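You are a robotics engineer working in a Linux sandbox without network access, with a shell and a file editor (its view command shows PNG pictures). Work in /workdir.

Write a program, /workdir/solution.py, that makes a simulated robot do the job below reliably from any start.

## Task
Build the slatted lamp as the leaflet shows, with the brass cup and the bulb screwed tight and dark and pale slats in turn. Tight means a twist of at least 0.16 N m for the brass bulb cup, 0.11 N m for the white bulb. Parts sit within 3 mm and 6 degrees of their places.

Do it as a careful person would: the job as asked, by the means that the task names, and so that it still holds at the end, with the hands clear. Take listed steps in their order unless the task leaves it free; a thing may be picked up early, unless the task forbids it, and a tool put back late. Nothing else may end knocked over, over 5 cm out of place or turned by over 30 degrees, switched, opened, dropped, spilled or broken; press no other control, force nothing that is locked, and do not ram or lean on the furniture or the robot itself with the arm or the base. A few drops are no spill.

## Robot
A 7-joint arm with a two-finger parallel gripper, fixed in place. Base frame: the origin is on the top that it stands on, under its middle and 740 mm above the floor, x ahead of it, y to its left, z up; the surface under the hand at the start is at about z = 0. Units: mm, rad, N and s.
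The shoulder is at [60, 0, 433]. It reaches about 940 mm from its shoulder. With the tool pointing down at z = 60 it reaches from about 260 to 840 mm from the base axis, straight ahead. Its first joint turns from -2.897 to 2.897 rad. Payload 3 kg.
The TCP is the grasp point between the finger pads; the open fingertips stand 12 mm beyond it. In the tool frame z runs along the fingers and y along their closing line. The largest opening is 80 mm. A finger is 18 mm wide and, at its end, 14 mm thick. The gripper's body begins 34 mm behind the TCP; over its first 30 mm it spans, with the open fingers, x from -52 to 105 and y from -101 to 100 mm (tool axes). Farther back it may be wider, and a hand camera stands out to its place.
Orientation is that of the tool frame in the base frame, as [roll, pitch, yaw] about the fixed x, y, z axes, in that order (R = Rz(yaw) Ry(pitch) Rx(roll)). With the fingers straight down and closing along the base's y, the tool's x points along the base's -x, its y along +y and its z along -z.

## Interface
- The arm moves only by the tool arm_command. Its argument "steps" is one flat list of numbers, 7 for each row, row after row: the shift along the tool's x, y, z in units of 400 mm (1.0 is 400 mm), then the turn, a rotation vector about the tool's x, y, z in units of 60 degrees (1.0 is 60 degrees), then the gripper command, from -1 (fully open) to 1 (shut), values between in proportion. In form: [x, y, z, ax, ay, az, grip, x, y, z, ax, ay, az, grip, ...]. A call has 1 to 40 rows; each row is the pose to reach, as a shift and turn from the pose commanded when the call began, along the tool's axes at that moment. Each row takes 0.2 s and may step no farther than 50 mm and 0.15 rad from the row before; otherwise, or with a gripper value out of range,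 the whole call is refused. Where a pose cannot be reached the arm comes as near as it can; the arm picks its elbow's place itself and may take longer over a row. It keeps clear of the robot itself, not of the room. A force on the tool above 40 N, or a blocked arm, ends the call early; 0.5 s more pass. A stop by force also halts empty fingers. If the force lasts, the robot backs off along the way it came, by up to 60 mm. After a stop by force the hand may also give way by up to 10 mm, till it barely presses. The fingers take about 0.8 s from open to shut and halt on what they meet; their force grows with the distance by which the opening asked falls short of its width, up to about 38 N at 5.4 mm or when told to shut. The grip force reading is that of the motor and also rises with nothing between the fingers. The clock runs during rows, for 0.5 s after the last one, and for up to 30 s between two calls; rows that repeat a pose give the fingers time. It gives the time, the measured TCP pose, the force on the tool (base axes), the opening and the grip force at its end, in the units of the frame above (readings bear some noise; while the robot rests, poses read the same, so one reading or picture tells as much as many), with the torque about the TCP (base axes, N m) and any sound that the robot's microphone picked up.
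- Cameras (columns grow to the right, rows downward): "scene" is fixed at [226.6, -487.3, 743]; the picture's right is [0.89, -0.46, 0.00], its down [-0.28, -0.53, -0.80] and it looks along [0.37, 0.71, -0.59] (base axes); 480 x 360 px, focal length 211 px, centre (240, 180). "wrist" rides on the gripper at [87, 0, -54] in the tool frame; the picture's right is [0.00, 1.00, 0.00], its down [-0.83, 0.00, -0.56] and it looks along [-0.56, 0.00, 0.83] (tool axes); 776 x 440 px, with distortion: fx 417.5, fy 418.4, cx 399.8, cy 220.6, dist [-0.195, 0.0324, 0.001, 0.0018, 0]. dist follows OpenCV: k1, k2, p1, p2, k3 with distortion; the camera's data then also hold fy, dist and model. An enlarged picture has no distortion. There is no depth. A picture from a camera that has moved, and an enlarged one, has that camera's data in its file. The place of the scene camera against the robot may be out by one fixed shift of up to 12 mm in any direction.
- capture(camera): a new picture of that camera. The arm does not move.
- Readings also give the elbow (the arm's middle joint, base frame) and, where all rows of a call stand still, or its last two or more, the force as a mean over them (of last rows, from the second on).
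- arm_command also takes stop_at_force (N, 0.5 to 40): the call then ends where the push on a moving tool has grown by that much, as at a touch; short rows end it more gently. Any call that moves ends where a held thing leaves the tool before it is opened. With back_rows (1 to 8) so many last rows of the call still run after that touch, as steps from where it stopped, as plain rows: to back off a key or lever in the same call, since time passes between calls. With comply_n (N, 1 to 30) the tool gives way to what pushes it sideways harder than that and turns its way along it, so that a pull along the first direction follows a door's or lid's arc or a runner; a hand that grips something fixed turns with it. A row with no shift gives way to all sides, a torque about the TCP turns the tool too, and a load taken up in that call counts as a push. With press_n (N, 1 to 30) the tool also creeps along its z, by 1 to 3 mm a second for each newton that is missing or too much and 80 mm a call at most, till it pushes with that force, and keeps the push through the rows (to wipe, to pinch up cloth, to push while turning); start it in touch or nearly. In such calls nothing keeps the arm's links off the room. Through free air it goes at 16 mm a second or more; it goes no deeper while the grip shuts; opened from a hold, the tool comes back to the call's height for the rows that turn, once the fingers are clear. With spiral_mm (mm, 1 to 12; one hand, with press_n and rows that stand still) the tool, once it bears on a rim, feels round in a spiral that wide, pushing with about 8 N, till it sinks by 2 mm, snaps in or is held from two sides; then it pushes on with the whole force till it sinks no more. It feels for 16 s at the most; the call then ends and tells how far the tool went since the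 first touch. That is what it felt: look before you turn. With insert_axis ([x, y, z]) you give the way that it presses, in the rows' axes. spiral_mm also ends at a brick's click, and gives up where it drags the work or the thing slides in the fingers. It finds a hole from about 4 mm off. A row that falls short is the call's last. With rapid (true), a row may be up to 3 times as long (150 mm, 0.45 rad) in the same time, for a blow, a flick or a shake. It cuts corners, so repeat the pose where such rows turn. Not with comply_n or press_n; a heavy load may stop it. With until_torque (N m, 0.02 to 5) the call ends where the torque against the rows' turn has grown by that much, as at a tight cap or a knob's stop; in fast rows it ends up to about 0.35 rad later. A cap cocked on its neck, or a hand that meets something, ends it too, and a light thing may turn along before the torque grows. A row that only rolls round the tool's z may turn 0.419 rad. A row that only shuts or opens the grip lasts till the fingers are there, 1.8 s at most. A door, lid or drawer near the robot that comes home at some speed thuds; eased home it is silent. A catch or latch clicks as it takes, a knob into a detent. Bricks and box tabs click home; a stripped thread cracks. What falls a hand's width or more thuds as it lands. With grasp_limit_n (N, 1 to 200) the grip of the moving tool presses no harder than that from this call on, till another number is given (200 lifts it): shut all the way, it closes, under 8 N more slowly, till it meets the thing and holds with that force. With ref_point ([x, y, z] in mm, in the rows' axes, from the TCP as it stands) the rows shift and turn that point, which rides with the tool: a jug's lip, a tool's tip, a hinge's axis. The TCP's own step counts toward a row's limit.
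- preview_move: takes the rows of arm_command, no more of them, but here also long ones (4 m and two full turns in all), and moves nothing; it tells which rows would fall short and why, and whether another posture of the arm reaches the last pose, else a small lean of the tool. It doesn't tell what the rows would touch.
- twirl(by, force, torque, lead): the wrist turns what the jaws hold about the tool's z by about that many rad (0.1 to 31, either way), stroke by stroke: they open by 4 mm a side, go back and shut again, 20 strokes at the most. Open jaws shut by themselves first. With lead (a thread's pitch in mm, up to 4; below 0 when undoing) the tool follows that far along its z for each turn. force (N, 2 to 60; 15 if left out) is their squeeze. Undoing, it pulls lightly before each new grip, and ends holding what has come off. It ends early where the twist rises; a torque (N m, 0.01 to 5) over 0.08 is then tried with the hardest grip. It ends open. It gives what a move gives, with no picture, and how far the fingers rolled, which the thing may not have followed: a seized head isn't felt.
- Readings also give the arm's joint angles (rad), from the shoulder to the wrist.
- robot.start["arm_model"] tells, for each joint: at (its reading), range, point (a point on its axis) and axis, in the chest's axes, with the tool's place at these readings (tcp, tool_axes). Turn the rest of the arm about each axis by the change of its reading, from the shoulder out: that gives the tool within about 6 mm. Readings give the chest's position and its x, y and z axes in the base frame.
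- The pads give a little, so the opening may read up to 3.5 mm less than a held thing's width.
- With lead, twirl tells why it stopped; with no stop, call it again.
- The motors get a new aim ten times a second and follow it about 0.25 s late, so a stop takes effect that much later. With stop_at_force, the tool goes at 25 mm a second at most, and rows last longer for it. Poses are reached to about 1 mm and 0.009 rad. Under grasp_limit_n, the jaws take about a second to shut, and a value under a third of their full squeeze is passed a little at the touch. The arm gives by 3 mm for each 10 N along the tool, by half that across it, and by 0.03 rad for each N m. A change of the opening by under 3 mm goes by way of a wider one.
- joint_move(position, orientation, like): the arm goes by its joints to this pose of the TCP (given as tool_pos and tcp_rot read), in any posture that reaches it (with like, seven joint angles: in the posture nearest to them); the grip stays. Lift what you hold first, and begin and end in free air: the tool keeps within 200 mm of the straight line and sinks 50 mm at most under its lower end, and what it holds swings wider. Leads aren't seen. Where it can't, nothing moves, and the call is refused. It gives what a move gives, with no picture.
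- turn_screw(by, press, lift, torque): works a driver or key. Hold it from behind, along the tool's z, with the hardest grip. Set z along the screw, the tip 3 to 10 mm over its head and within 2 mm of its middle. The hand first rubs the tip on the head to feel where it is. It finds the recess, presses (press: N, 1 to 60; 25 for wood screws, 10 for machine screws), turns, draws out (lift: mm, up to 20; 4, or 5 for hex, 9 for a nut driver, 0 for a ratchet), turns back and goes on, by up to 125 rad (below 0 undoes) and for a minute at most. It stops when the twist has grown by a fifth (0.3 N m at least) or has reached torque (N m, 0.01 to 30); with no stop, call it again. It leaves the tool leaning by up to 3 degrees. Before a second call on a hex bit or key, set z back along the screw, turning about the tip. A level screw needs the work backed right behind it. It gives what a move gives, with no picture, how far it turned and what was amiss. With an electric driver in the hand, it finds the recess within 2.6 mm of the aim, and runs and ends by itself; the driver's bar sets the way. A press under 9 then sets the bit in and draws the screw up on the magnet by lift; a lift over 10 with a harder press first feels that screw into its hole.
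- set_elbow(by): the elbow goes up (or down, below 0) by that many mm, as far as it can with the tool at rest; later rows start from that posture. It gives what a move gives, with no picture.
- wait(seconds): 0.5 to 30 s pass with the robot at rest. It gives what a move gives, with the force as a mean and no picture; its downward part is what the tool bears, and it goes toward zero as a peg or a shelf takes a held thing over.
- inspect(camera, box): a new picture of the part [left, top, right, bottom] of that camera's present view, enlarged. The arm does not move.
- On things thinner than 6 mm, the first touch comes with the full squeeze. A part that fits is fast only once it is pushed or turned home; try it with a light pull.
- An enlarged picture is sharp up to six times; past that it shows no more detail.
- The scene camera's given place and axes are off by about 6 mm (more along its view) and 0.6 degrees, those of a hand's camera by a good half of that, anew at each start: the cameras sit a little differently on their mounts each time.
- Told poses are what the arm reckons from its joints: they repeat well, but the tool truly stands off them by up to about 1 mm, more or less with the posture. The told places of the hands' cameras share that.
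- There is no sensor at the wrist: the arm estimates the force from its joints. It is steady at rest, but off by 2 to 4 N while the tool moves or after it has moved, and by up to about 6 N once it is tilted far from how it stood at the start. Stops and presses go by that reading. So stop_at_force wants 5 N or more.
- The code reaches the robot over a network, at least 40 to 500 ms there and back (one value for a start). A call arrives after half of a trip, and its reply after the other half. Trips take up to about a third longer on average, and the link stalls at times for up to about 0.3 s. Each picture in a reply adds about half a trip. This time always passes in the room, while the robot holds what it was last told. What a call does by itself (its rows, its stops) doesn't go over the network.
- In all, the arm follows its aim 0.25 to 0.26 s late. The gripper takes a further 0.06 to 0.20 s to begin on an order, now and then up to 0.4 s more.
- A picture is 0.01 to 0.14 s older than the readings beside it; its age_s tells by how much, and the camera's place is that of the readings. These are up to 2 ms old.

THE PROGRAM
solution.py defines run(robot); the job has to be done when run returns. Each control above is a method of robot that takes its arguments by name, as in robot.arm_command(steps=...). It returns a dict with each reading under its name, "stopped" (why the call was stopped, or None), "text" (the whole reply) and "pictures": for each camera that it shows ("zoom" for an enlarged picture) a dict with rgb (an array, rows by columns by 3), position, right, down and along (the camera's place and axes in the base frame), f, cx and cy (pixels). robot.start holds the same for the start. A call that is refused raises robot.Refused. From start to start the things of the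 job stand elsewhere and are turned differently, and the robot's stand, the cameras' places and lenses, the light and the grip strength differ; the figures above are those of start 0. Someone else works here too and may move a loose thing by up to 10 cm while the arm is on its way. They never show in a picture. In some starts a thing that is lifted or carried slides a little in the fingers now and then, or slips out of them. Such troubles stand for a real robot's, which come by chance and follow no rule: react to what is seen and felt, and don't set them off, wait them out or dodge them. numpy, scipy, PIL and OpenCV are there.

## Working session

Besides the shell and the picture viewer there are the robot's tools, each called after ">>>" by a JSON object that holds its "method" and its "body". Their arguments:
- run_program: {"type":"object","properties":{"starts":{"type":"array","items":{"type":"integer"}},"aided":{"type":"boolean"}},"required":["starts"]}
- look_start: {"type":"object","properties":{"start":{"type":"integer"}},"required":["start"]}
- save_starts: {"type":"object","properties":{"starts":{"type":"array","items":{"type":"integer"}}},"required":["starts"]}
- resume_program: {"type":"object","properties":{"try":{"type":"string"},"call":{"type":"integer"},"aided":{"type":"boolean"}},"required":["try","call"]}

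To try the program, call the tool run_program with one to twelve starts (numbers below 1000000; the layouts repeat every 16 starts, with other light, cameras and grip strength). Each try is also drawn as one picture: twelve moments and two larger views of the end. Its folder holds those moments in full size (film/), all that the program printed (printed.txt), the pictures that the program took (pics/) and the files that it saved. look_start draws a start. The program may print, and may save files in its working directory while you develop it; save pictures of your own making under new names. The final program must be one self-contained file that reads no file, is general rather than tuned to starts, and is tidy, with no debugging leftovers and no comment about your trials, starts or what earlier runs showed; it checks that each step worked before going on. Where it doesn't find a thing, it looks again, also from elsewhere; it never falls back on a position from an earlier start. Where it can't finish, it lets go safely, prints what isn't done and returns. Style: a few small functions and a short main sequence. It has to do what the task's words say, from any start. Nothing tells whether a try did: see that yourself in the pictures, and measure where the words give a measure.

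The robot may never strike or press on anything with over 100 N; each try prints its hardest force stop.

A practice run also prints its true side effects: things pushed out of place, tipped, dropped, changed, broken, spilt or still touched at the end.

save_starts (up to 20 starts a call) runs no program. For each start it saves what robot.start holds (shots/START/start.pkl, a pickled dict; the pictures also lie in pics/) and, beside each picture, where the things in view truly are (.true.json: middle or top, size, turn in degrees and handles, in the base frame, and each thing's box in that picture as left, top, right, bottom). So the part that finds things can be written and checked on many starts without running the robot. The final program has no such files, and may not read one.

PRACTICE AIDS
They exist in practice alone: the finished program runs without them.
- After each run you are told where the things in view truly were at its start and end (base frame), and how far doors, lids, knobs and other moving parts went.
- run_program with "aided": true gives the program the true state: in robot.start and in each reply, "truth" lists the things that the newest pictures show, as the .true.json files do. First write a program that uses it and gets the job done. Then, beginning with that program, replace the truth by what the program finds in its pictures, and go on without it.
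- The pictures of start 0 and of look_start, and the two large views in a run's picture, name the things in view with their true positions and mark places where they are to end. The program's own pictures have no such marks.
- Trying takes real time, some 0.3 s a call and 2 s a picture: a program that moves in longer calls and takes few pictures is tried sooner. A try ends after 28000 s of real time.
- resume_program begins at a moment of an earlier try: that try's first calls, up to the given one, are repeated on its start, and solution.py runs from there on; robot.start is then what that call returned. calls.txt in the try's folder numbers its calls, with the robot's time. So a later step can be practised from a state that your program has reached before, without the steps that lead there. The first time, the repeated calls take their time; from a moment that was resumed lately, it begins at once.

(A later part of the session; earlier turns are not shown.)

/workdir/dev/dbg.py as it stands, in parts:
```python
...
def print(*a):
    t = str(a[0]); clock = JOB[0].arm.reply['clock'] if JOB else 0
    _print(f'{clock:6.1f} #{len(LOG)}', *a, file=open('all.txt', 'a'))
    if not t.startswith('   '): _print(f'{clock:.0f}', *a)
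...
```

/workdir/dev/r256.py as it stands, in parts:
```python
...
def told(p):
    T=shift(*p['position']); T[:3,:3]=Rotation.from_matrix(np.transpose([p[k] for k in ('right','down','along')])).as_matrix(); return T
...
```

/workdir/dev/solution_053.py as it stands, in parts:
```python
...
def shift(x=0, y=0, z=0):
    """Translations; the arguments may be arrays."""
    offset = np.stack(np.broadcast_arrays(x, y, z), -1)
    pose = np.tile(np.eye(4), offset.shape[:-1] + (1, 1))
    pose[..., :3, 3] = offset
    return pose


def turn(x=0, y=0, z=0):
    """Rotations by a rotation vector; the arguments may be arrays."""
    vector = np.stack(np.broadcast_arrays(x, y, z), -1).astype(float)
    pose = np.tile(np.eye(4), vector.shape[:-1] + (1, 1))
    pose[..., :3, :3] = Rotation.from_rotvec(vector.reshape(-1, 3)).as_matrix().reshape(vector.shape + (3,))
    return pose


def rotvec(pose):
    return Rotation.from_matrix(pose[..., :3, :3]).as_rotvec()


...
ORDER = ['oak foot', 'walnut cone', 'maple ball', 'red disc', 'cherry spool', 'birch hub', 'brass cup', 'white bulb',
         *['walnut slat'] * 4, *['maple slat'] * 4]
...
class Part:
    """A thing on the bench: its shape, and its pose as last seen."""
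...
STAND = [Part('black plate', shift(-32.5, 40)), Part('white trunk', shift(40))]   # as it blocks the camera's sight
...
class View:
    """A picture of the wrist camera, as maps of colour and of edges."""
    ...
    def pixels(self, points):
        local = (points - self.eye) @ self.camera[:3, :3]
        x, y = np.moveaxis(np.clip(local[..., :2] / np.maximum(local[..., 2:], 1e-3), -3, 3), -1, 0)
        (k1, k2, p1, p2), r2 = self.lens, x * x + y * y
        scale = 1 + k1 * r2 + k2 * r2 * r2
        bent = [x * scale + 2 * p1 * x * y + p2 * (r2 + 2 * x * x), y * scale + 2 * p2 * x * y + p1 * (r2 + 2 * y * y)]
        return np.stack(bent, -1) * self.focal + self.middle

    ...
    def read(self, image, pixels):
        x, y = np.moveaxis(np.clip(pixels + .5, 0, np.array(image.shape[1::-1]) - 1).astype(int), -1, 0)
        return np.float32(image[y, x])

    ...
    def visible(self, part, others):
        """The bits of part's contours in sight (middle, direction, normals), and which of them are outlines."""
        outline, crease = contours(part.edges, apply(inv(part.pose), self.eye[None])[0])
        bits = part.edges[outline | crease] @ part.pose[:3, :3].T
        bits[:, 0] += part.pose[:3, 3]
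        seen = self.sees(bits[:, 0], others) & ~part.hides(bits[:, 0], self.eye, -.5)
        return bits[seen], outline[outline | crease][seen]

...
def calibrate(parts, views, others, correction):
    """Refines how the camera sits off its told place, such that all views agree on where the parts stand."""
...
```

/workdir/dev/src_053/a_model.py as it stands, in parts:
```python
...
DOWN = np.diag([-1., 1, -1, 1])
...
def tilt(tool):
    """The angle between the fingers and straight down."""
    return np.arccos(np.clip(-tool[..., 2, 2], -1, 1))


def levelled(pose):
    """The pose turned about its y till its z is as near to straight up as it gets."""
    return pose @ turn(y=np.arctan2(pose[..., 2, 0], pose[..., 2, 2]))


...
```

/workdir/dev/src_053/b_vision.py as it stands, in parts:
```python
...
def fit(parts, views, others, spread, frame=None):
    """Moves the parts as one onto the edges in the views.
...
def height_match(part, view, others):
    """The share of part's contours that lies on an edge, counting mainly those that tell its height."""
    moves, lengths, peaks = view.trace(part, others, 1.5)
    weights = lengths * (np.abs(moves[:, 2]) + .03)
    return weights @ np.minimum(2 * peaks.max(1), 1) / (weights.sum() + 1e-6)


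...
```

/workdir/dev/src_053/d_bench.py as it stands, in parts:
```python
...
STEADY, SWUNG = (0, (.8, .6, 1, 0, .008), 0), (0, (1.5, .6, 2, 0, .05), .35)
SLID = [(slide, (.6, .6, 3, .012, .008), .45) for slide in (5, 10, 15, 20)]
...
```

View /tmp/s309.png

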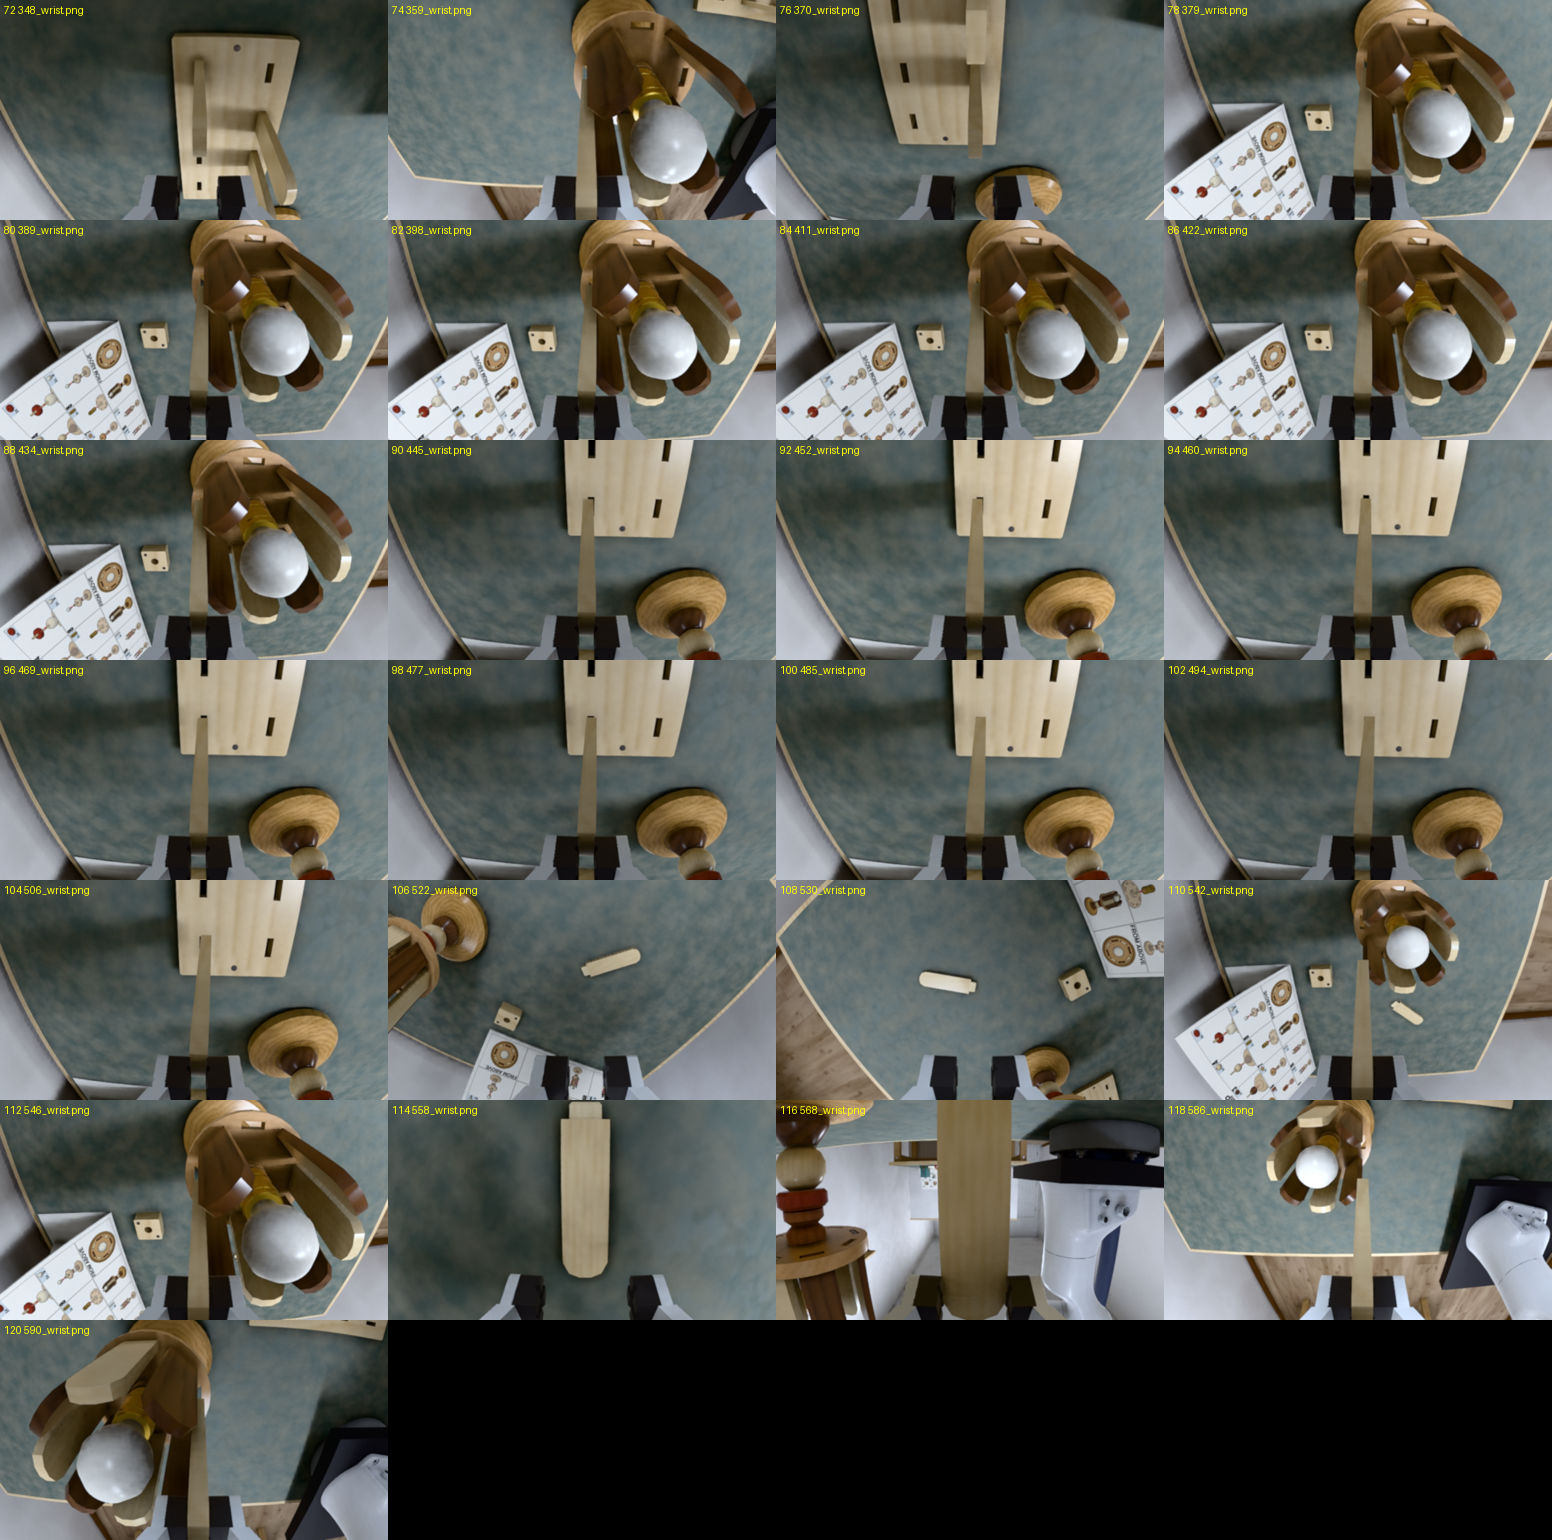

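View /tmp/s306.png

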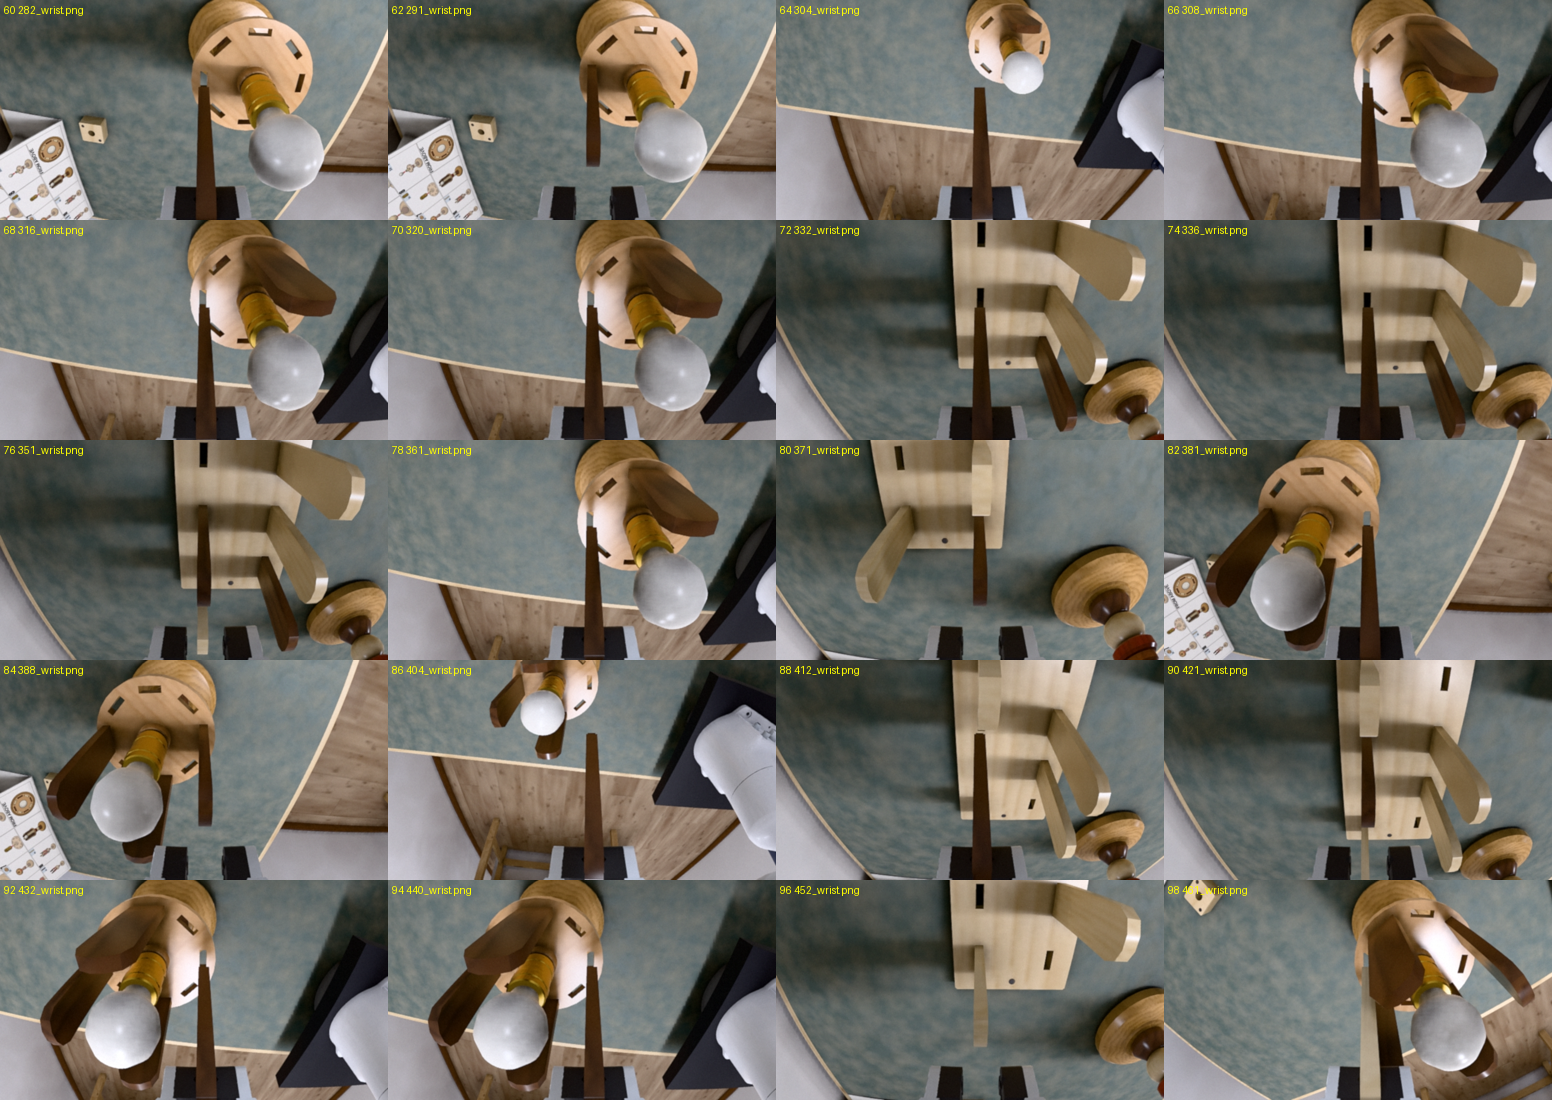

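```bash
cd /workdir; ls runs/053_start309/pics | grep png | sed -n 74,84p; sed -n 335,375p runs/053_start309/calls.txt | tr '\n' ';'; python3 - <<'E'
from PIL import Image
import glob,os
fs=sorted(glob.glob('runs/053_start309/pics/*_wrist.png'),key=lambda f:int(os.path.basename(f).split('_')[0]))
im=Image.new('RGB',(1552,1320))
for i,k in enumerate([73,77,78,79,80,81]):
    im.paste(Image.open(fs[k]),(i%2*776,i//2*440))
im.save('/tmp/a.png')
E
cat runs/053_start309/pics/379_wrist.json
```

```text
348_wrist.png
357_wrist.png
359_wrist.png
365_wrist.png
370_wrist.png
377_wrist.png
379_wrist.png
387_wrist.png
389_wrist.png
391_wrist.png
398_wrist.png
335 768.1 s arm_command;336 769.0 s preview_move;337 772.8 s arm_command;338 773.1 s capture;339 775.2 s arm_command;340 775.5 s capture;341 777.1 s arm_command;342 778.1 s arm_command;343 779.1 s arm_command;344 782.2 s arm_command;345 783.3 s arm_command;346 784.3 s arm_command;347 784.6 s capture;348 786.1 s arm_command;349 786.4 s capture;350 788.1 s arm_command;351 788.4 s capture;352 789.8 s arm_command;353 790.9 s arm_command;354 791.8 s arm_command;355 795.0 s arm_command;356 796.0 s arm_command;357 797.0 s arm_command;358 797.2 s capture;359 798.8 s arm_command;360 799.8 s arm_command;361 800.8 s arm_command;362 804.0 s arm_command;363 804.9 s arm_command;364 806.0 s arm_command;365 806.3 s capture;366 807.7 s arm_command;367 808.8 s arm_command;368 811.9 s arm_command;369 812.9 s arm_command;370 813.9 s arm_command;371 814.2 s capture;372 815.7 s arm_command;373 818.9 s arm_command;374 819.8 s arm_command;375 820.9 s arm_command;{"position": [329.2, -277.4, 370.4], "right": [0.0255, 0.9992, -0.0318], "down": [0.8271, -0.0033, 0.562], "along": [0.5613, -0.0406, -0.8266], "f": 417.5, "cx": 399.8, "cy": 220.6, "fy": 418.4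, "dist": [-0.195, 0.0324, 0.001, 0.0018, 0], "model": "radial", "age_s": 0.106}
```

View /tmp/a.png

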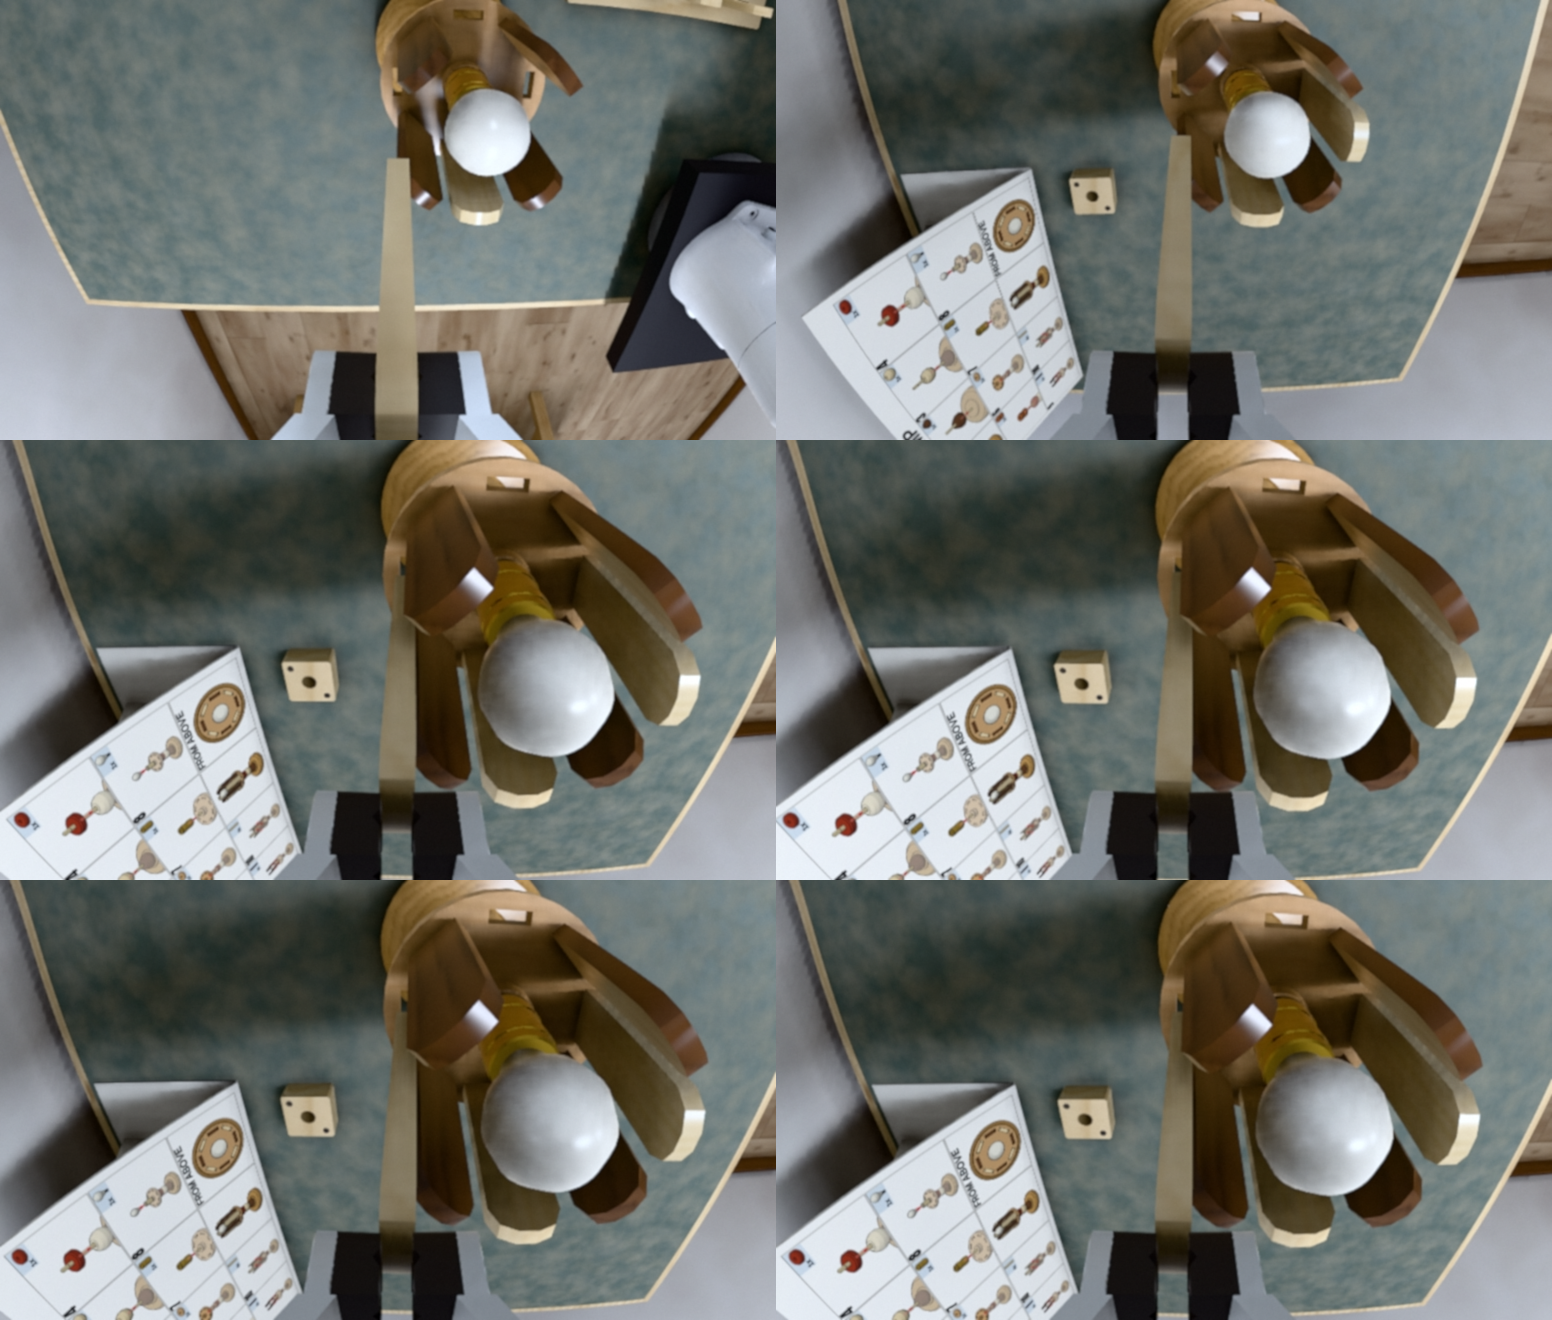

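>>> {"method": "save_starts", "body": {"starts": [309,306]}}

```text
shots/309: start.pkl, pics/000_scene.true.json, pics/000_wrist.true.json
shots/306: start.pkl, pics/000_scene.true.json, pics/000_wrist.true.json
```

```bash
cd /workdir; cat dev/ov.py | head -50; cat runs/053_start309/pics/377_wrist.json
```

```text
exec(open('/workdir/dev/lg.py').read())
L=log(sys.argv[1]); I=[]
for n in map(int,sys.argv[2:]):
    l=L[n]; v=view(l); sc=scene(l)
    if l['held']: sc[l['held']].pose=l['tool']@l['hold']
    I.append(draw(v,[p for p in sc if p.pose is not None and not p.mounted][:15],s=1.3))
I+=[I[0]*0]*(len(I)%2)
cv2.imwrite('/workdir/dev/a.png',np.vstack([np.hstack(I[i:i+2]) for i in range(0,len(I),2)]))
{"position": [330.2, -280.5, 464.6], "right": [0.0257, 0.9997, -0.0016], "down": [0.8273, -0.0204, 0.5614], "along": [0.5612, -0.0157, -0.8275], "f": 417.5, "cx": 399.8, "cy": 220.6, "fy": 418.4, "dist": [-0.195, 0.0324, 0.001, 0.0018, 0], "model": "radial", "age_s": 0.128}
```

```bash
cd /workdir; cat dev/lg.py; cat > dev/off.py <<'E'
import sys,glob,os,json,pickle
from PIL import Image
exec(open('/workdir/dev/solution_053.py').read())
np.set_printoptions(precision=1,suppress=True,linewidth=200)
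def load(run,start):
    S=pickle.load(open(f'/workdir/shots/{start}/start.pkl','rb'))
    tool=shift(*S['tool_pos']); tool[:3,:3]=Rotation.from_euler('xyz',S['tcp_rot']).as_matrix()
    mount=inv(tool)@View(S['pictures']['wrist'],[],shift()).told
    fs=sorted(glob.glob(f'/workdir/runs/{run}/pics/*_wrist.png'),key=lambda f:int(os.path.basename(f).split('_')[0]))
    def view(k,corr,width=80):
        p=json.load(open(fs[k][:-3]+'json')); p['rgb']=np.array(Image.open(fs[k]).convert('RGB'))
        v=View(p,[],corr); v.tool=v.told@inv(mount)
        hand=[Part('black finger',v.tool@turn(z=s)@shift(0,width/2+9.5)@turn(x=.13)) for s in (0,np.pi)]
        v.robot=hand+STAND; return v
    return view
def draw(v,parts,s=2):
    im=np.clip(np.exp(np.float32(v.colour)@inv(np.float32([[1,0,0],[-1,1,1],[0,-1,0]])))-8,0,255).astype(np.uint8)
    im=cv2.resize(im,None,fx=s,fy=s)
    for p in parts:
        for x,y in (v.pixels(v.visible(p,[])[0][:,0])+.5)*s: cv2.circle(im,(int(x),int(y)),1,(255,0,0),-1)
    return im
E
cat > /tmp/t.py <<'E'
exec(open('/workdir/dev/off.py').read())
view=load('053_start309',309)
P=dict(zip(ORDER,[(421,-234),(559,-230),(615,-122),(285,-208),(691,-182),(827,-351),(313,-390),(550,-328)]))
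rounds=[Part(n,shift(*xy)) for n,xy in P.items()]
rounds[5].pose=rounds[5].pose@turn(z=np.radians(82))
vs=[view(k,shift()) for k in range(0,13)]
corr=calibrate(rounds,vs,[],shift()); corr=calibrate(rounds,vs,rounds,corr)
print(corr[:3,3],np.degrees(rotvec(corr))*100,[p.pose[:2,3] for p in rounds]); pickle.dump(corr,open('/tmp/c309.pkl','wb'))
E
python3 /tmp/t.py
```

```text
import sys,pickle,glob,re,time; sys.path.insert(0,'/workdir/dev')
from util import load
_src=''.join(open(f'/workdir/src/{f}').read() for f in ('a_model.py','b_vision.py','c_arm.py','d_bench.py','e_job.py'))
exec(compile(_src,'sol','exec'))
np.set_printoptions(precision=2,suppress=True,linewidth=200)
def log(run):
    d=sorted(glob.glob(f'/workdir/runs/{run}' if '_' in run else f'/workdir/runs/*_start{run}'))[-1]
    L=pickle.load(open(d+'/log.pkl','rb'))
    F=sorted((f for f in glob.glob(d+'/pics/*_wrist.png') if '/000_' not in f),key=lambda f:int(f.split('/')[-1].split('_')[0]))
    for l,f in zip(L,F): l['file']=f
    return L
_P={}
def P0(name,pose=None):
    if name not in _P: _P[name]=Part(name)
    p=copy(_P[name]); p.pose=pose; return p
def view(l,corr=None):
    hand=[P0('black finger',l['tool']@turn(z=a)@shift(0,l['width']/2+9.5)@turn(x=.13)) for a in (0,np.pi)]
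    p=load(l['file']); v=View(p,hand,l['corr'] if corr is None else corr); v.rgb=p['rgb']; return v
def scene(l):
    out=[]
    for n,m,P in l['things']:
        p=P0(n,P); p.mounted=m; out.append(p)
    return out
def draw(v,parts,others=None,s=2,col=(0,255,0),im=None):
    parts=[p for p in parts if p.pose is not None]
    if im is None: im=cv2.resize(v.rgb[...,::-1],None,fx=s,fy=s,interpolation=cv2.INTER_CUBIC)
    for p in parts:
        o,c=contours(p.edges,apply(inv(p.pose),v.eye[None])[0]); b=p.edges[o|c]; P=apply(p.pose,b[:,0]); k=v.shows(v.pixels(P))
        for q in [p,*v.robot,*(others if others is not None else parts)]:
            if q.pose is not None: k[k]=~q.hides(P[k],v.eye,-.5 if q is p else .7)
        for u in (v.pixels(P[k])+.5)*s-.5: cv2.circle(im,tuple(np.rint(u*4).astype(int).tolist()),3,col,-1,cv2.LINE_AA,2)
    return im
def job(l):
    class R: start=pickle.load(open('/workdir/shots/0/start.pkl','rb')); Refused=KeyError
    b=Job(R)
    for p,(n,m,P) in zip([*b.parts,b.rack,b.block,b.leaflet],l['things']): p.pose=P; p.mounted=p.done=m
    b.mount(*b.lamp()); b.correction=l['corr']; return b
[-0.4  0.7  7.9] [26.3 35.1 -8.7] [array([ 420.1, -234.8]), array([ 557.9, -231.4]), array([ 613.3, -123.6]), array([ 283.4, -208.4]), array([ 689.7, -182.8]), array([ 825.2, -351.9]), array([ 312.2, -390.8]), array([ 549.1, -329.3])]
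```

```bash
cd /workdir; cat > /tmp/t.py <<'E'
exec(open('/workdir/dev/off.py').read())
view=load('053_start309',309); corr=pickle.load(open('/tmp/c309.pkl','rb'))
hold0=inv(DOWN)@shift(z=-102)
def trial(v,hold,ways,part):
    T=[]
    for slide,spread,doubt in ways:
        part.pose=shift(z=-slide)@v.tool@hold
        m=fit([part],[v],[],(*spread,0),levelled(v.tool))[0]; h=height_match(part,v,[])
        d=inv(levelled(v.tool)); before=v.tool@hold0
        print('   ',slide,spread,'match %.2f h %.2f score %.2f'%(m,h,min(h,m+.1)-doubt),'tenon',(part.pose-before)[:3,3]@levelled(v.tool)[:3,:3],'rot',np.degrees(rotvec(part.pose@inv(before)))@levelled(v.tool)[:3,:3])
        T.append((min(h,m+.1)-doubt,part.pose))
    return max(T,key=lambda t:t[0])[1]
slat=Part('maple slat'); ims=[]
for k in (73,77,80,90,104):
    v=view(k,corr,7); print(k,np.degrees(tilt(v.tool)))
    slat.pose=trial(v,hold0,[STEADY,SWUNG,*SLID,(15,(1.5,.6,3,.03,.05),.45),(20,(1.5,.6,3,.03,.05),.45)],slat)
    ims.append(draw(v,[slat])[100:,600:1000])
Image.fromarray(np.hstack(ims)).save('/tmp/a.png')
E
python3 /tmp/t.py
```

```text
73 0.3333096712903016
    0 (0.8, 0.6, 1, 0, 0.008) match 0.89 h 0.97 score 0.97 tenon [-1.8 -0.4 -0.7] rot [-0.   0.5  0. ]
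    0 (1.5, 0.6, 2, 0, 0.05) match 0.91 h 0.96 score 0.61 tenon [-2.2 -0.5 -0.3] rot [-0.   1.2 -0. ]
    5 (0.6, 0.6, 3, 0.012, 0.008) match 0.88 h 0.96 score 0.51 tenon [-0.4 -0.1 -3.4] rot [ 0.2  0.1 -0. ]
    10 (0.6, 0.6, 3, 0.012, 0.008) match 0.93 h 0.99 score 0.54 tenon [ 0.4 -0.1 -4.7] rot [ 0.3 -0.1  0. ]
    15 (0.6, 0.6, 3, 0.012, 0.008) match 0.76 h 0.77 score 0.32 tenon [ -0.2  -0.1 -16.7] rot [ 0.2  0.1 -0. ]
    20 (0.6, 0.6, 3, 0.012, 0.008) match 0.76 h 0.77 score 0.32 tenon [  0.   -0.  -16.7] rot [0.2 0.1 0. ]
    15 (1.5, 0.6, 3, 0.03, 0.05) match 0.76 h 0.75 score 0.30 tenon [ -2.8   0.  -16.4] rot [ 0.3  1.5 -0. ]
    20 (1.5, 0.6, 3, 0.03, 0.05) match 0.72 h 0.18 score -0.27 tenon [ -2.   -0.1 -20.4] rot [0.2 1.  0. ]
77 0.03452528345502553
    0 (0.8, 0.6, 1, 0, 0.008) match 0.31 h 0.16 score 0.16 tenon [ 0.2  0.5 -0.4] rot [ 0.   0.1 -0. ]
    0 (1.5, 0.6, 2, 0, 0.05) match 0.34 h 0.23 score -0.12 tenon [-1.7  0.6 -1.6] rot [-0.   0.9 -0. ]
    5 (0.6, 0.6, 3, 0.012, 0.008) match 0.75 h 0.49 score 0.04 tenon [-0.2  2.3 -5.5] rot [ 1.7  0.1 -0. ]
    10 (0.6, 0.6, 3, 0.012, 0.008) match 0.83 h 0.54 score 0.09 tenon [ -0.2   2.5 -10.5] rot [1.6 0.2 0. ]
    15 (0.6, 0.6, 3, 0.012, 0.008) match 0.88 h 0.38 score -0.07 tenon [ -0.4   2.8 -19. ] rot [ 1.7  0.3 -0. ]
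    20 (0.6, 0.6, 3, 0.012, 0.008) match 1.00 h 0.98 score 0.53 tenon [ -0.2   3.  -25.3] rot [1.7 0.1 0. ]
    15 (1.5, 0.6, 3, 0.03, 0.05) match 0.85 h 0.48 score 0.03 tenon [ -4.3   2.8 -17.3] rot [1.7 2.4 0. ]
    20 (1.5, 0.6, 3, 0.03, 0.05) match 0.96 h 0.95 score 0.50 tenon [ -1.6   3.  -23.1] rot [ 1.7  0.8 -0. ]
80 1.7395931742953912
    0 (0.8, 0.6, 1, 0, 0.008) match 0.28 h 0.24 score 0.24 tenon [ 0.   0.6 -0.4] rot [-0.   0.1  0. ]
    0 (1.5, 0.6, 2, 0, 0.05) match 0.40 h 0.49 score 0.14 tenon [-14.4   0.2   0.2] rot [-0.   7.3  0. ]
    5 (0.6, 0.6, 3, 0.012, 0.008) match 0.61 h 0.20 score -0.25 tenon [-0.4  2.7 -9.6] rot [1.6 0.2 0. ]
    10 (0.6, 0.6, 3, 0.012, 0.008) match 0.70 h 0.15 score -0.30 tenon [ -0.3   3.  -10.6] rot [1.8 0.1 0. ]
    15 (0.6, 0.6, 3, 0.012, 0.008) match 0.80 h 0.63 score 0.18 tenon [ -0.4   3.3 -16.9] rot [1.9 0.2 0. ]
    20 (0.6, 0.6, 3, 0.012, 0.008) match 0.89 h 0.87 score 0.42 tenon [ -0.4   3.6 -23.4] rot [2.  0.1 0. ]
    15 (1.5, 0.6, 3, 0.03, 0.05) match 0.75 h 0.81 score 0.36 tenon [ -4.3   3.3 -12.2] rot [2.  2.5 0. ]
    20 (1.5, 0.6, 3, 0.03, 0.05) match 0.84 h 0.46 score 0.01 tenon [ -5.2   3.7 -19.1] rot [2.1 2.4 0. ]
90 1.8052902351095483
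    0 (0.8, 0.6, 1, 0, 0.008) match 0.54 h 0.44 score 0.44 tenon [-0.3 -0.2 -0.1] rot [-0.   0.1 -0. ]
    0 (1.5, 0.6, 2, 0, 0.05) match 0.60 h 0.57 score 0.22 tenon [-6.3 -0.2 -0.1] rot [0.  4.1 0. ]
    5 (0.6, 0.6, 3, 0.012, 0.008) match 0.75 h 0.59 score 0.14 tenon [-0.7  0.4 -5.9] rot [0.4 0.4 0. ]
    10 (0.6, 0.6, 3, 0.012, 0.008) match 0.72 h 0.58 score 0.13 tenon [-0.1  0.5 -7.8] rot [0.5 0.2 0. ]
    15 (0.6, 0.6, 3, 0.012, 0.008) match 0.82 h 0.80 score 0.35 tenon [ -0.5   0.5 -15.6] rot [0.5 0.2 0. ]
    20 (0.6, 0.6, 3, 0.012, 0.008) match 0.82 h 0.26 score -0.19 tenon [ -0.6   0.6 -21.6] rot [0.5 0.2 0. ]
    15 (1.5, 0.6, 3, 0.03, 0.05) match 0.85 h 0.82 score 0.37 tenon [ -6.8   0.6 -14.7] rot [0.5 3.5 0. ]
    20 (1.5, 0.6, 3, 0.03, 0.05) match 0.97 h 0.99 score 0.54 tenon [-10.9   0.7 -21.4] rot [ 0.5  4.6 -0. ]
104 1.558765077571822
    0 (0.8, 0.6, 1, 0, 0.008) match 0.23 h 0.27 score 0.27 tenon [ 0.9  0.5 -0.1] rot [ 0.  -0.1  0. ]
    0 (1.5, 0.6, 2, 0, 0.05) match 0.32 h 0.29 score -0.06 tenon [ 1.8  0.3 -2. ] rot [-0.   0.1 -0. ]
    5 (0.6, 0.6, 3, 0.012, 0.008) match 0.68 h 0.55 score 0.10 tenon [-1.   4.8 -8.3] rot [ 2.9  0.6 -0. ]
    10 (0.6, 0.6, 3, 0.012, 0.008) match 0.70 h 0.53 score 0.08 tenon [ -0.4   4.8 -10. ] rot [ 2.9  0.3 -0. ]
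    15 (0.6, 0.6, 3, 0.012, 0.008) match 0.82 h 0.80 score 0.35 tenon [ -0.7   5.1 -15.8] rot [ 2.9  0.4 -0. ]
    20 (0.6, 0.6, 3, 0.012, 0.008) match 0.82 h 0.80 score 0.35 tenon [ -0.5   5.2 -15.8] rot [ 2.9  0.3 -0. ]
    15 (1.5, 0.6, 3, 0.03, 0.05) match 0.90 h 0.67 score 0.22 tenon [-12.9   5.7 -15. ] rot [ 3.2  6.3 -0. ]
    20 (1.5, 0.6, 3, 0.03, 0.05) match 0.89 h 0.85 score 0.40 tenon [ -9.6   5.9 -21.6] rot [ 3.2  4.4 -0. ]
```

View /tmp/a.png

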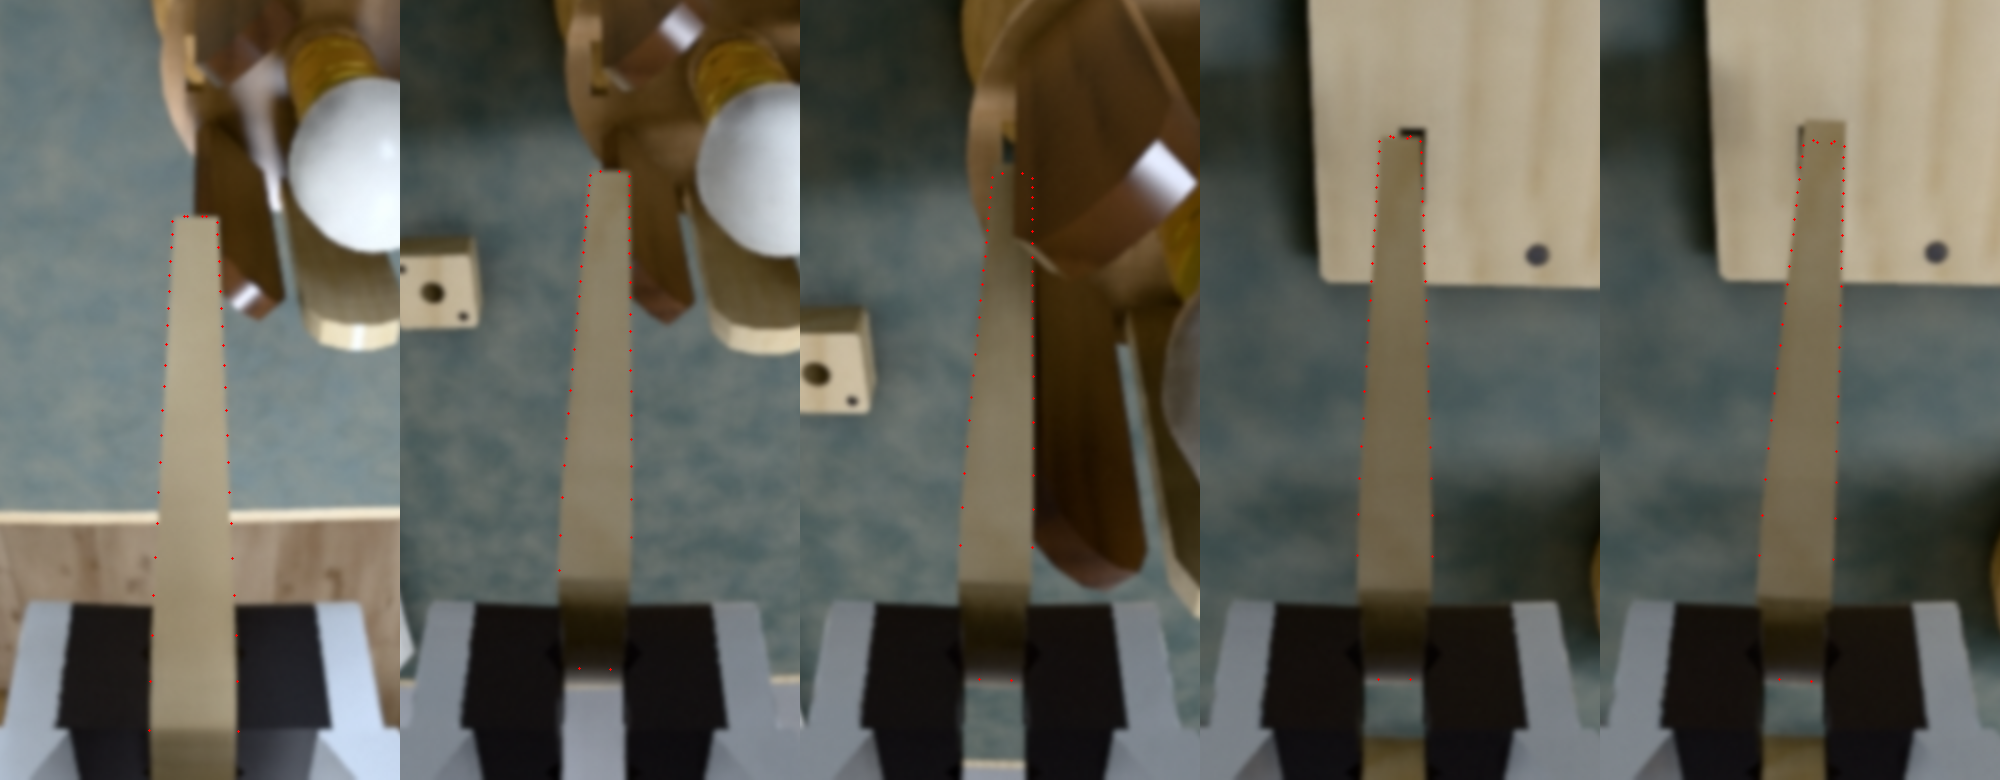

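```bash
cd /workdir; cat > /tmp/t.py <<'E'
exec(open('/workdir/dev/off.py').read())
view=load('053_start306',306)
P=dict(zip(ORDER,[(419,-84),(537,-430),(524,-221),(559,-144),(453,-387),(729,-149),(610,-252),(411,-247)]))
rounds=[Part(n,shift(*xy)) for n,xy in P.items()]
rounds[5].pose=rounds[5].pose@turn(z=np.radians(-119))
vs=[view(k,shift()) for k in range(0,13)]
corr=calibrate(rounds,vs,[],shift()); corr=calibrate(rounds,vs,rounds,corr)
print(corr[:3,3],np.degrees(rotvec(corr))*100)
hold0=inv(DOWN)@shift(z=-102)
def trial(v,hold,ways,part):
    T=[]
    for slide,spread,doubt in ways:
        part.pose=shift(z=-slide)@v.tool@hold
        m=fit([part],[v],[],(*spread,0),levelled(v.tool))[0]; h=height_match(part,v,[])
        d=inv(levelled(v.tool)); before=v.tool@hold0
        print('   ',slide,spread,'match %.2f h %.2f score %.2f'%(m,h,min(h,m+.1)-doubt),'tenon',(part.pose-before)[:3,3]@levelled(v.tool)[:3,:3],'rot',np.degrees(rotvec(part.pose@inv(before)))@levelled(v.tool)[:3,:3])
        T.append((min(h,m+.1)-doubt,part.pose))
    return max(T,key=lambda t:t[0])[1]
slat=Part('walnut slat'); ims=[]
for k in (64,66,68,70,71,86,87):
    v=view(k,corr,7); print(k,np.degrees(tilt(v.tool)))
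    slat.pose=trial(v,hold0,[STEADY,SWUNG,*SLID],slat)
    ims.append(draw(v,[slat])[100:,660:940])
Image.fromarray(np.hstack(ims)).save('/tmp/a.png')
E
python3 /tmp/t.py
```

```text
[-2.4 -4.9  6.5] [33.8 -7.1 -9.5]
64 0.27624567199227346
    0 (0.8, 0.6, 1, 0, 0.008) match 0.99 h 0.97 score 0.97 tenon [-1.2 -0.1 -0.7] rot [ 0.   0.3 -0. ]
    0 (1.5, 0.6, 2, 0, 0.05) match 0.99 h 0.99 score 0.64 tenon [-1.3 -0.1 -0.6] rot [-0.  -0.1  0. ]
    5 (0.6, 0.6, 3, 0.012, 0.008) match 0.97 h 0.99 score 0.54 tenon [-0.  -0.1 -2.9] rot [-0.  -0.1 -0. ]
    10 (0.6, 0.6, 3, 0.012, 0.008) match 0.99 h 1.00 score 0.55 tenon [ 0.9 -0.  -4.5] rot [ 0.  -0.3  0. ]
    15 (0.6, 0.6, 3, 0.012, 0.008) match 0.78 h 0.51 score 0.06 tenon [  1.    0.  -12.6] rot [ 0.  -0.3 -0. ]
    20 (0.6, 0.6, 3, 0.012, 0.008) match 0.87 h 0.76 score 0.31 tenon [  0.2  -0.1 -17. ] rot [-0.1 -0.   0. ]
66 0.3000784858566336
    0 (0.8, 0.6, 1, 0, 0.008) match 0.91 h 0.60 score 0.60 tenon [-1.  -0.1 -0.5] rot [0.  0.1 0. ]
    0 (1.5, 0.6, 2, 0, 0.05) match 0.83 h 0.44 score 0.09 tenon [ 2.2 -0.   0.7] rot [ 0. -1.  0.]
    5 (0.6, 0.6, 3, 0.012, 0.008) match 0.93 h 0.65 score 0.20 tenon [ 0.2  0.  -2.5] rot [ 0.  -0.1 -0. ]
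    10 (0.6, 0.6, 3, 0.012, 0.008) match 0.94 h 0.66 score 0.21 tenon [-1.1 -0.1 -8.9] rot [-0.   0.3  0. ]
    15 (0.6, 0.6, 3, 0.012, 0.008) match 0.86 h 0.66 score 0.21 tenon [  0.6   0.  -12. ] rot [ 0.  -0.2  0. ]
    20 (0.6, 0.6, 3, 0.012, 0.008) match 0.90 h 0.82 score 0.37 tenon [  3.6   0.1 -17.9] rot [ 0.  -1.3 -0. ]
68 0.3059151721500068
    0 (0.8, 0.6, 1, 0, 0.008) match 0.82 h 0.55 score 0.55 tenon [-1.1  0.1 -0.3] rot [ 0.   0.4 -0. ]
    0 (1.5, 0.6, 2, 0, 0.05) match 0.87 h 0.58 score 0.23 tenon [-1.4  0.1 -0.3] rot [0.  0.9 0. ]
    5 (0.6, 0.6, 3, 0.012, 0.008) match 0.94 h 0.72 score 0.27 tenon [ 0.3  0.5 -3. ] rot [ 0.3 -0.2  0. ]
    10 (0.6, 0.6, 3, 0.012, 0.008) match 0.88 h 0.71 score 0.26 tenon [-0.7  0.5 -7.2] rot [ 0.3  0.1 -0. ]
    15 (0.6, 0.6, 3, 0.012, 0.008) match 0.92 h 0.68 score 0.23 tenon [  0.9   0.6 -10.3] rot [ 0.3 -0.3 -0. ]
    20 (0.6, 0.6, 3, 0.012, 0.008) match 0.88 h 0.61 score 0.16 tenon [  1.5   0.7 -11.1] rot [ 0.3 -0.5  0. ]
70 0.292538450409384
    0 (0.8, 0.6, 1, 0, 0.008) match 0.92 h 0.46 score 0.46 tenon [1.  0.1 0.6] rot [-0.  -0.4 -0. ]
    0 (1.5, 0.6, 2, 0, 0.05) match 0.86 h 0.58 score 0.23 tenon [ 1.9  0.1 -0.1] rot [-0.  -0.9 -0. ]
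    5 (0.6, 0.6, 3, 0.012, 0.008) match 0.94 h 0.60 score 0.15 tenon [ 0.2  0.3 -2.6] rot [ 0.2 -0.2 -0. ]
    10 (0.6, 0.6, 3, 0.012, 0.008) match 0.90 h 0.70 score 0.25 tenon [-0.4  0.3 -6.1] rot [0.2 0.  0. ]
    15 (0.6, 0.6, 3, 0.012, 0.008) match 0.88 h 0.67 score 0.22 tenon [ 1.2  0.4 -9. ] rot [ 0.2 -0.5  0. ]
    20 (0.6, 0.6, 3, 0.012, 0.008) match 0.85 h 0.46 score 0.01 tenon [  0.7   0.4 -18.2] rot [ 0.2 -0.3 -0. ]
71 0.3284927414223815
    0 (0.8, 0.6, 1, 0, 0.008) match 0.91 h 0.64 score 0.64 tenon [1.3 0.1 0.6] rot [ 0.  -0.4  0. ]
    0 (1.5, 0.6, 2, 0, 0.05) match 0.87 h 0.64 score 0.29 tenon [1.8 0.1 0.5] rot [ 0.  -0.7  0. ]
    5 (0.6, 0.6, 3, 0.012, 0.008) match 0.90 h 0.62 score 0.17 tenon [1.4 0.3 0.6] rot [ 0.2 -0.6  0. ]
    10 (0.6, 0.6, 3, 0.012, 0.008) match 0.84 h 0.61 score 0.16 tenon [ -0.2   0.3 -10.4] rot [0.2 0.1 0. ]
    15 (0.6, 0.6, 3, 0.012, 0.008) match 0.85 h 0.69 score 0.24 tenon [  0.5   0.4 -11.7] rot [ 0.2 -0.2 -0. ]
    20 (0.6, 0.6, 3, 0.012, 0.008) match 0.88 h 0.66 score 0.21 tenon [  1.6   0.4 -13.7] rot [ 0.2 -0.5  0. ]
86 7.771122721267684
    0 (0.8, 0.6, 1, 0, 0.008) match 0.92 h 0.62 score 0.62 tenon [-0.9  0.  -0.8] rot [0.  0.6 0. ]
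    0 (1.5, 0.6, 2, 0, 0.05) match 0.90 h 0.43 score 0.08 tenon [-6.5 -0.  -0.3] rot [-0.   4.3  0. ]
    5 (0.6, 0.6, 3, 0.012, 0.008) match 0.94 h 0.49 score 0.04 tenon [-0.1  0.3 -3.9] rot [ 0.2  0.3 -0. ]
    10 (0.6, 0.6, 3, 0.012, 0.008) match 0.95 h 0.60 score 0.15 tenon [-0.3  0.3 -8.2] rot [0.2 0.4 0. ]
    15 (0.6, 0.6, 3, 0.012, 0.008) match 0.95 h 0.61 score 0.16 tenon [  0.1   0.2 -14. ] rot [ 0.2  0.2 -0. ]
    20 (0.6, 0.6, 3, 0.012, 0.008) match 0.88 h 0.39 score -0.06 tenon [ -1.3   0.1 -21.5] rot [ 0.1  0.7 -0. ]
87 7.501893825258147
    0 (0.8, 0.6, 1, 0, 0.008) match 0.88 h 0.48 score 0.48 tenon [-0.2  0.  -0.3] rot [0.  0.4 0. ]
    0 (1.5, 0.6, 2, 0, 0.05) match 0.93 h 0.49 score 0.14 tenon [-9.8 -0.1 -2.4] rot [0.  5.5 0. ]
    5 (0.6, 0.6, 3, 0.012, 0.008) match 0.86 h 0.46 score 0.01 tenon [ 0.1  0.4 -4.9] rot [0.3 0.2 0. ]
    10 (0.6, 0.6, 3, 0.012, 0.008) match 0.92 h 0.40 score -0.05 tenon [-0.2  0.3 -7.3] rot [0.2 0.3 0. ]
    15 (0.6, 0.6, 3, 0.012, 0.008) match 0.95 h 0.52 score 0.07 tenon [ -0.1   0.3 -14.5] rot [0.2 0.3 0. ]
    20 (0.6, 0.6, 3, 0.012, 0.008) match 0.91 h 0.57 score 0.12 tenon [ -0.3   0.2 -17.6] rot [ 0.1  0.4 -0. ]
```

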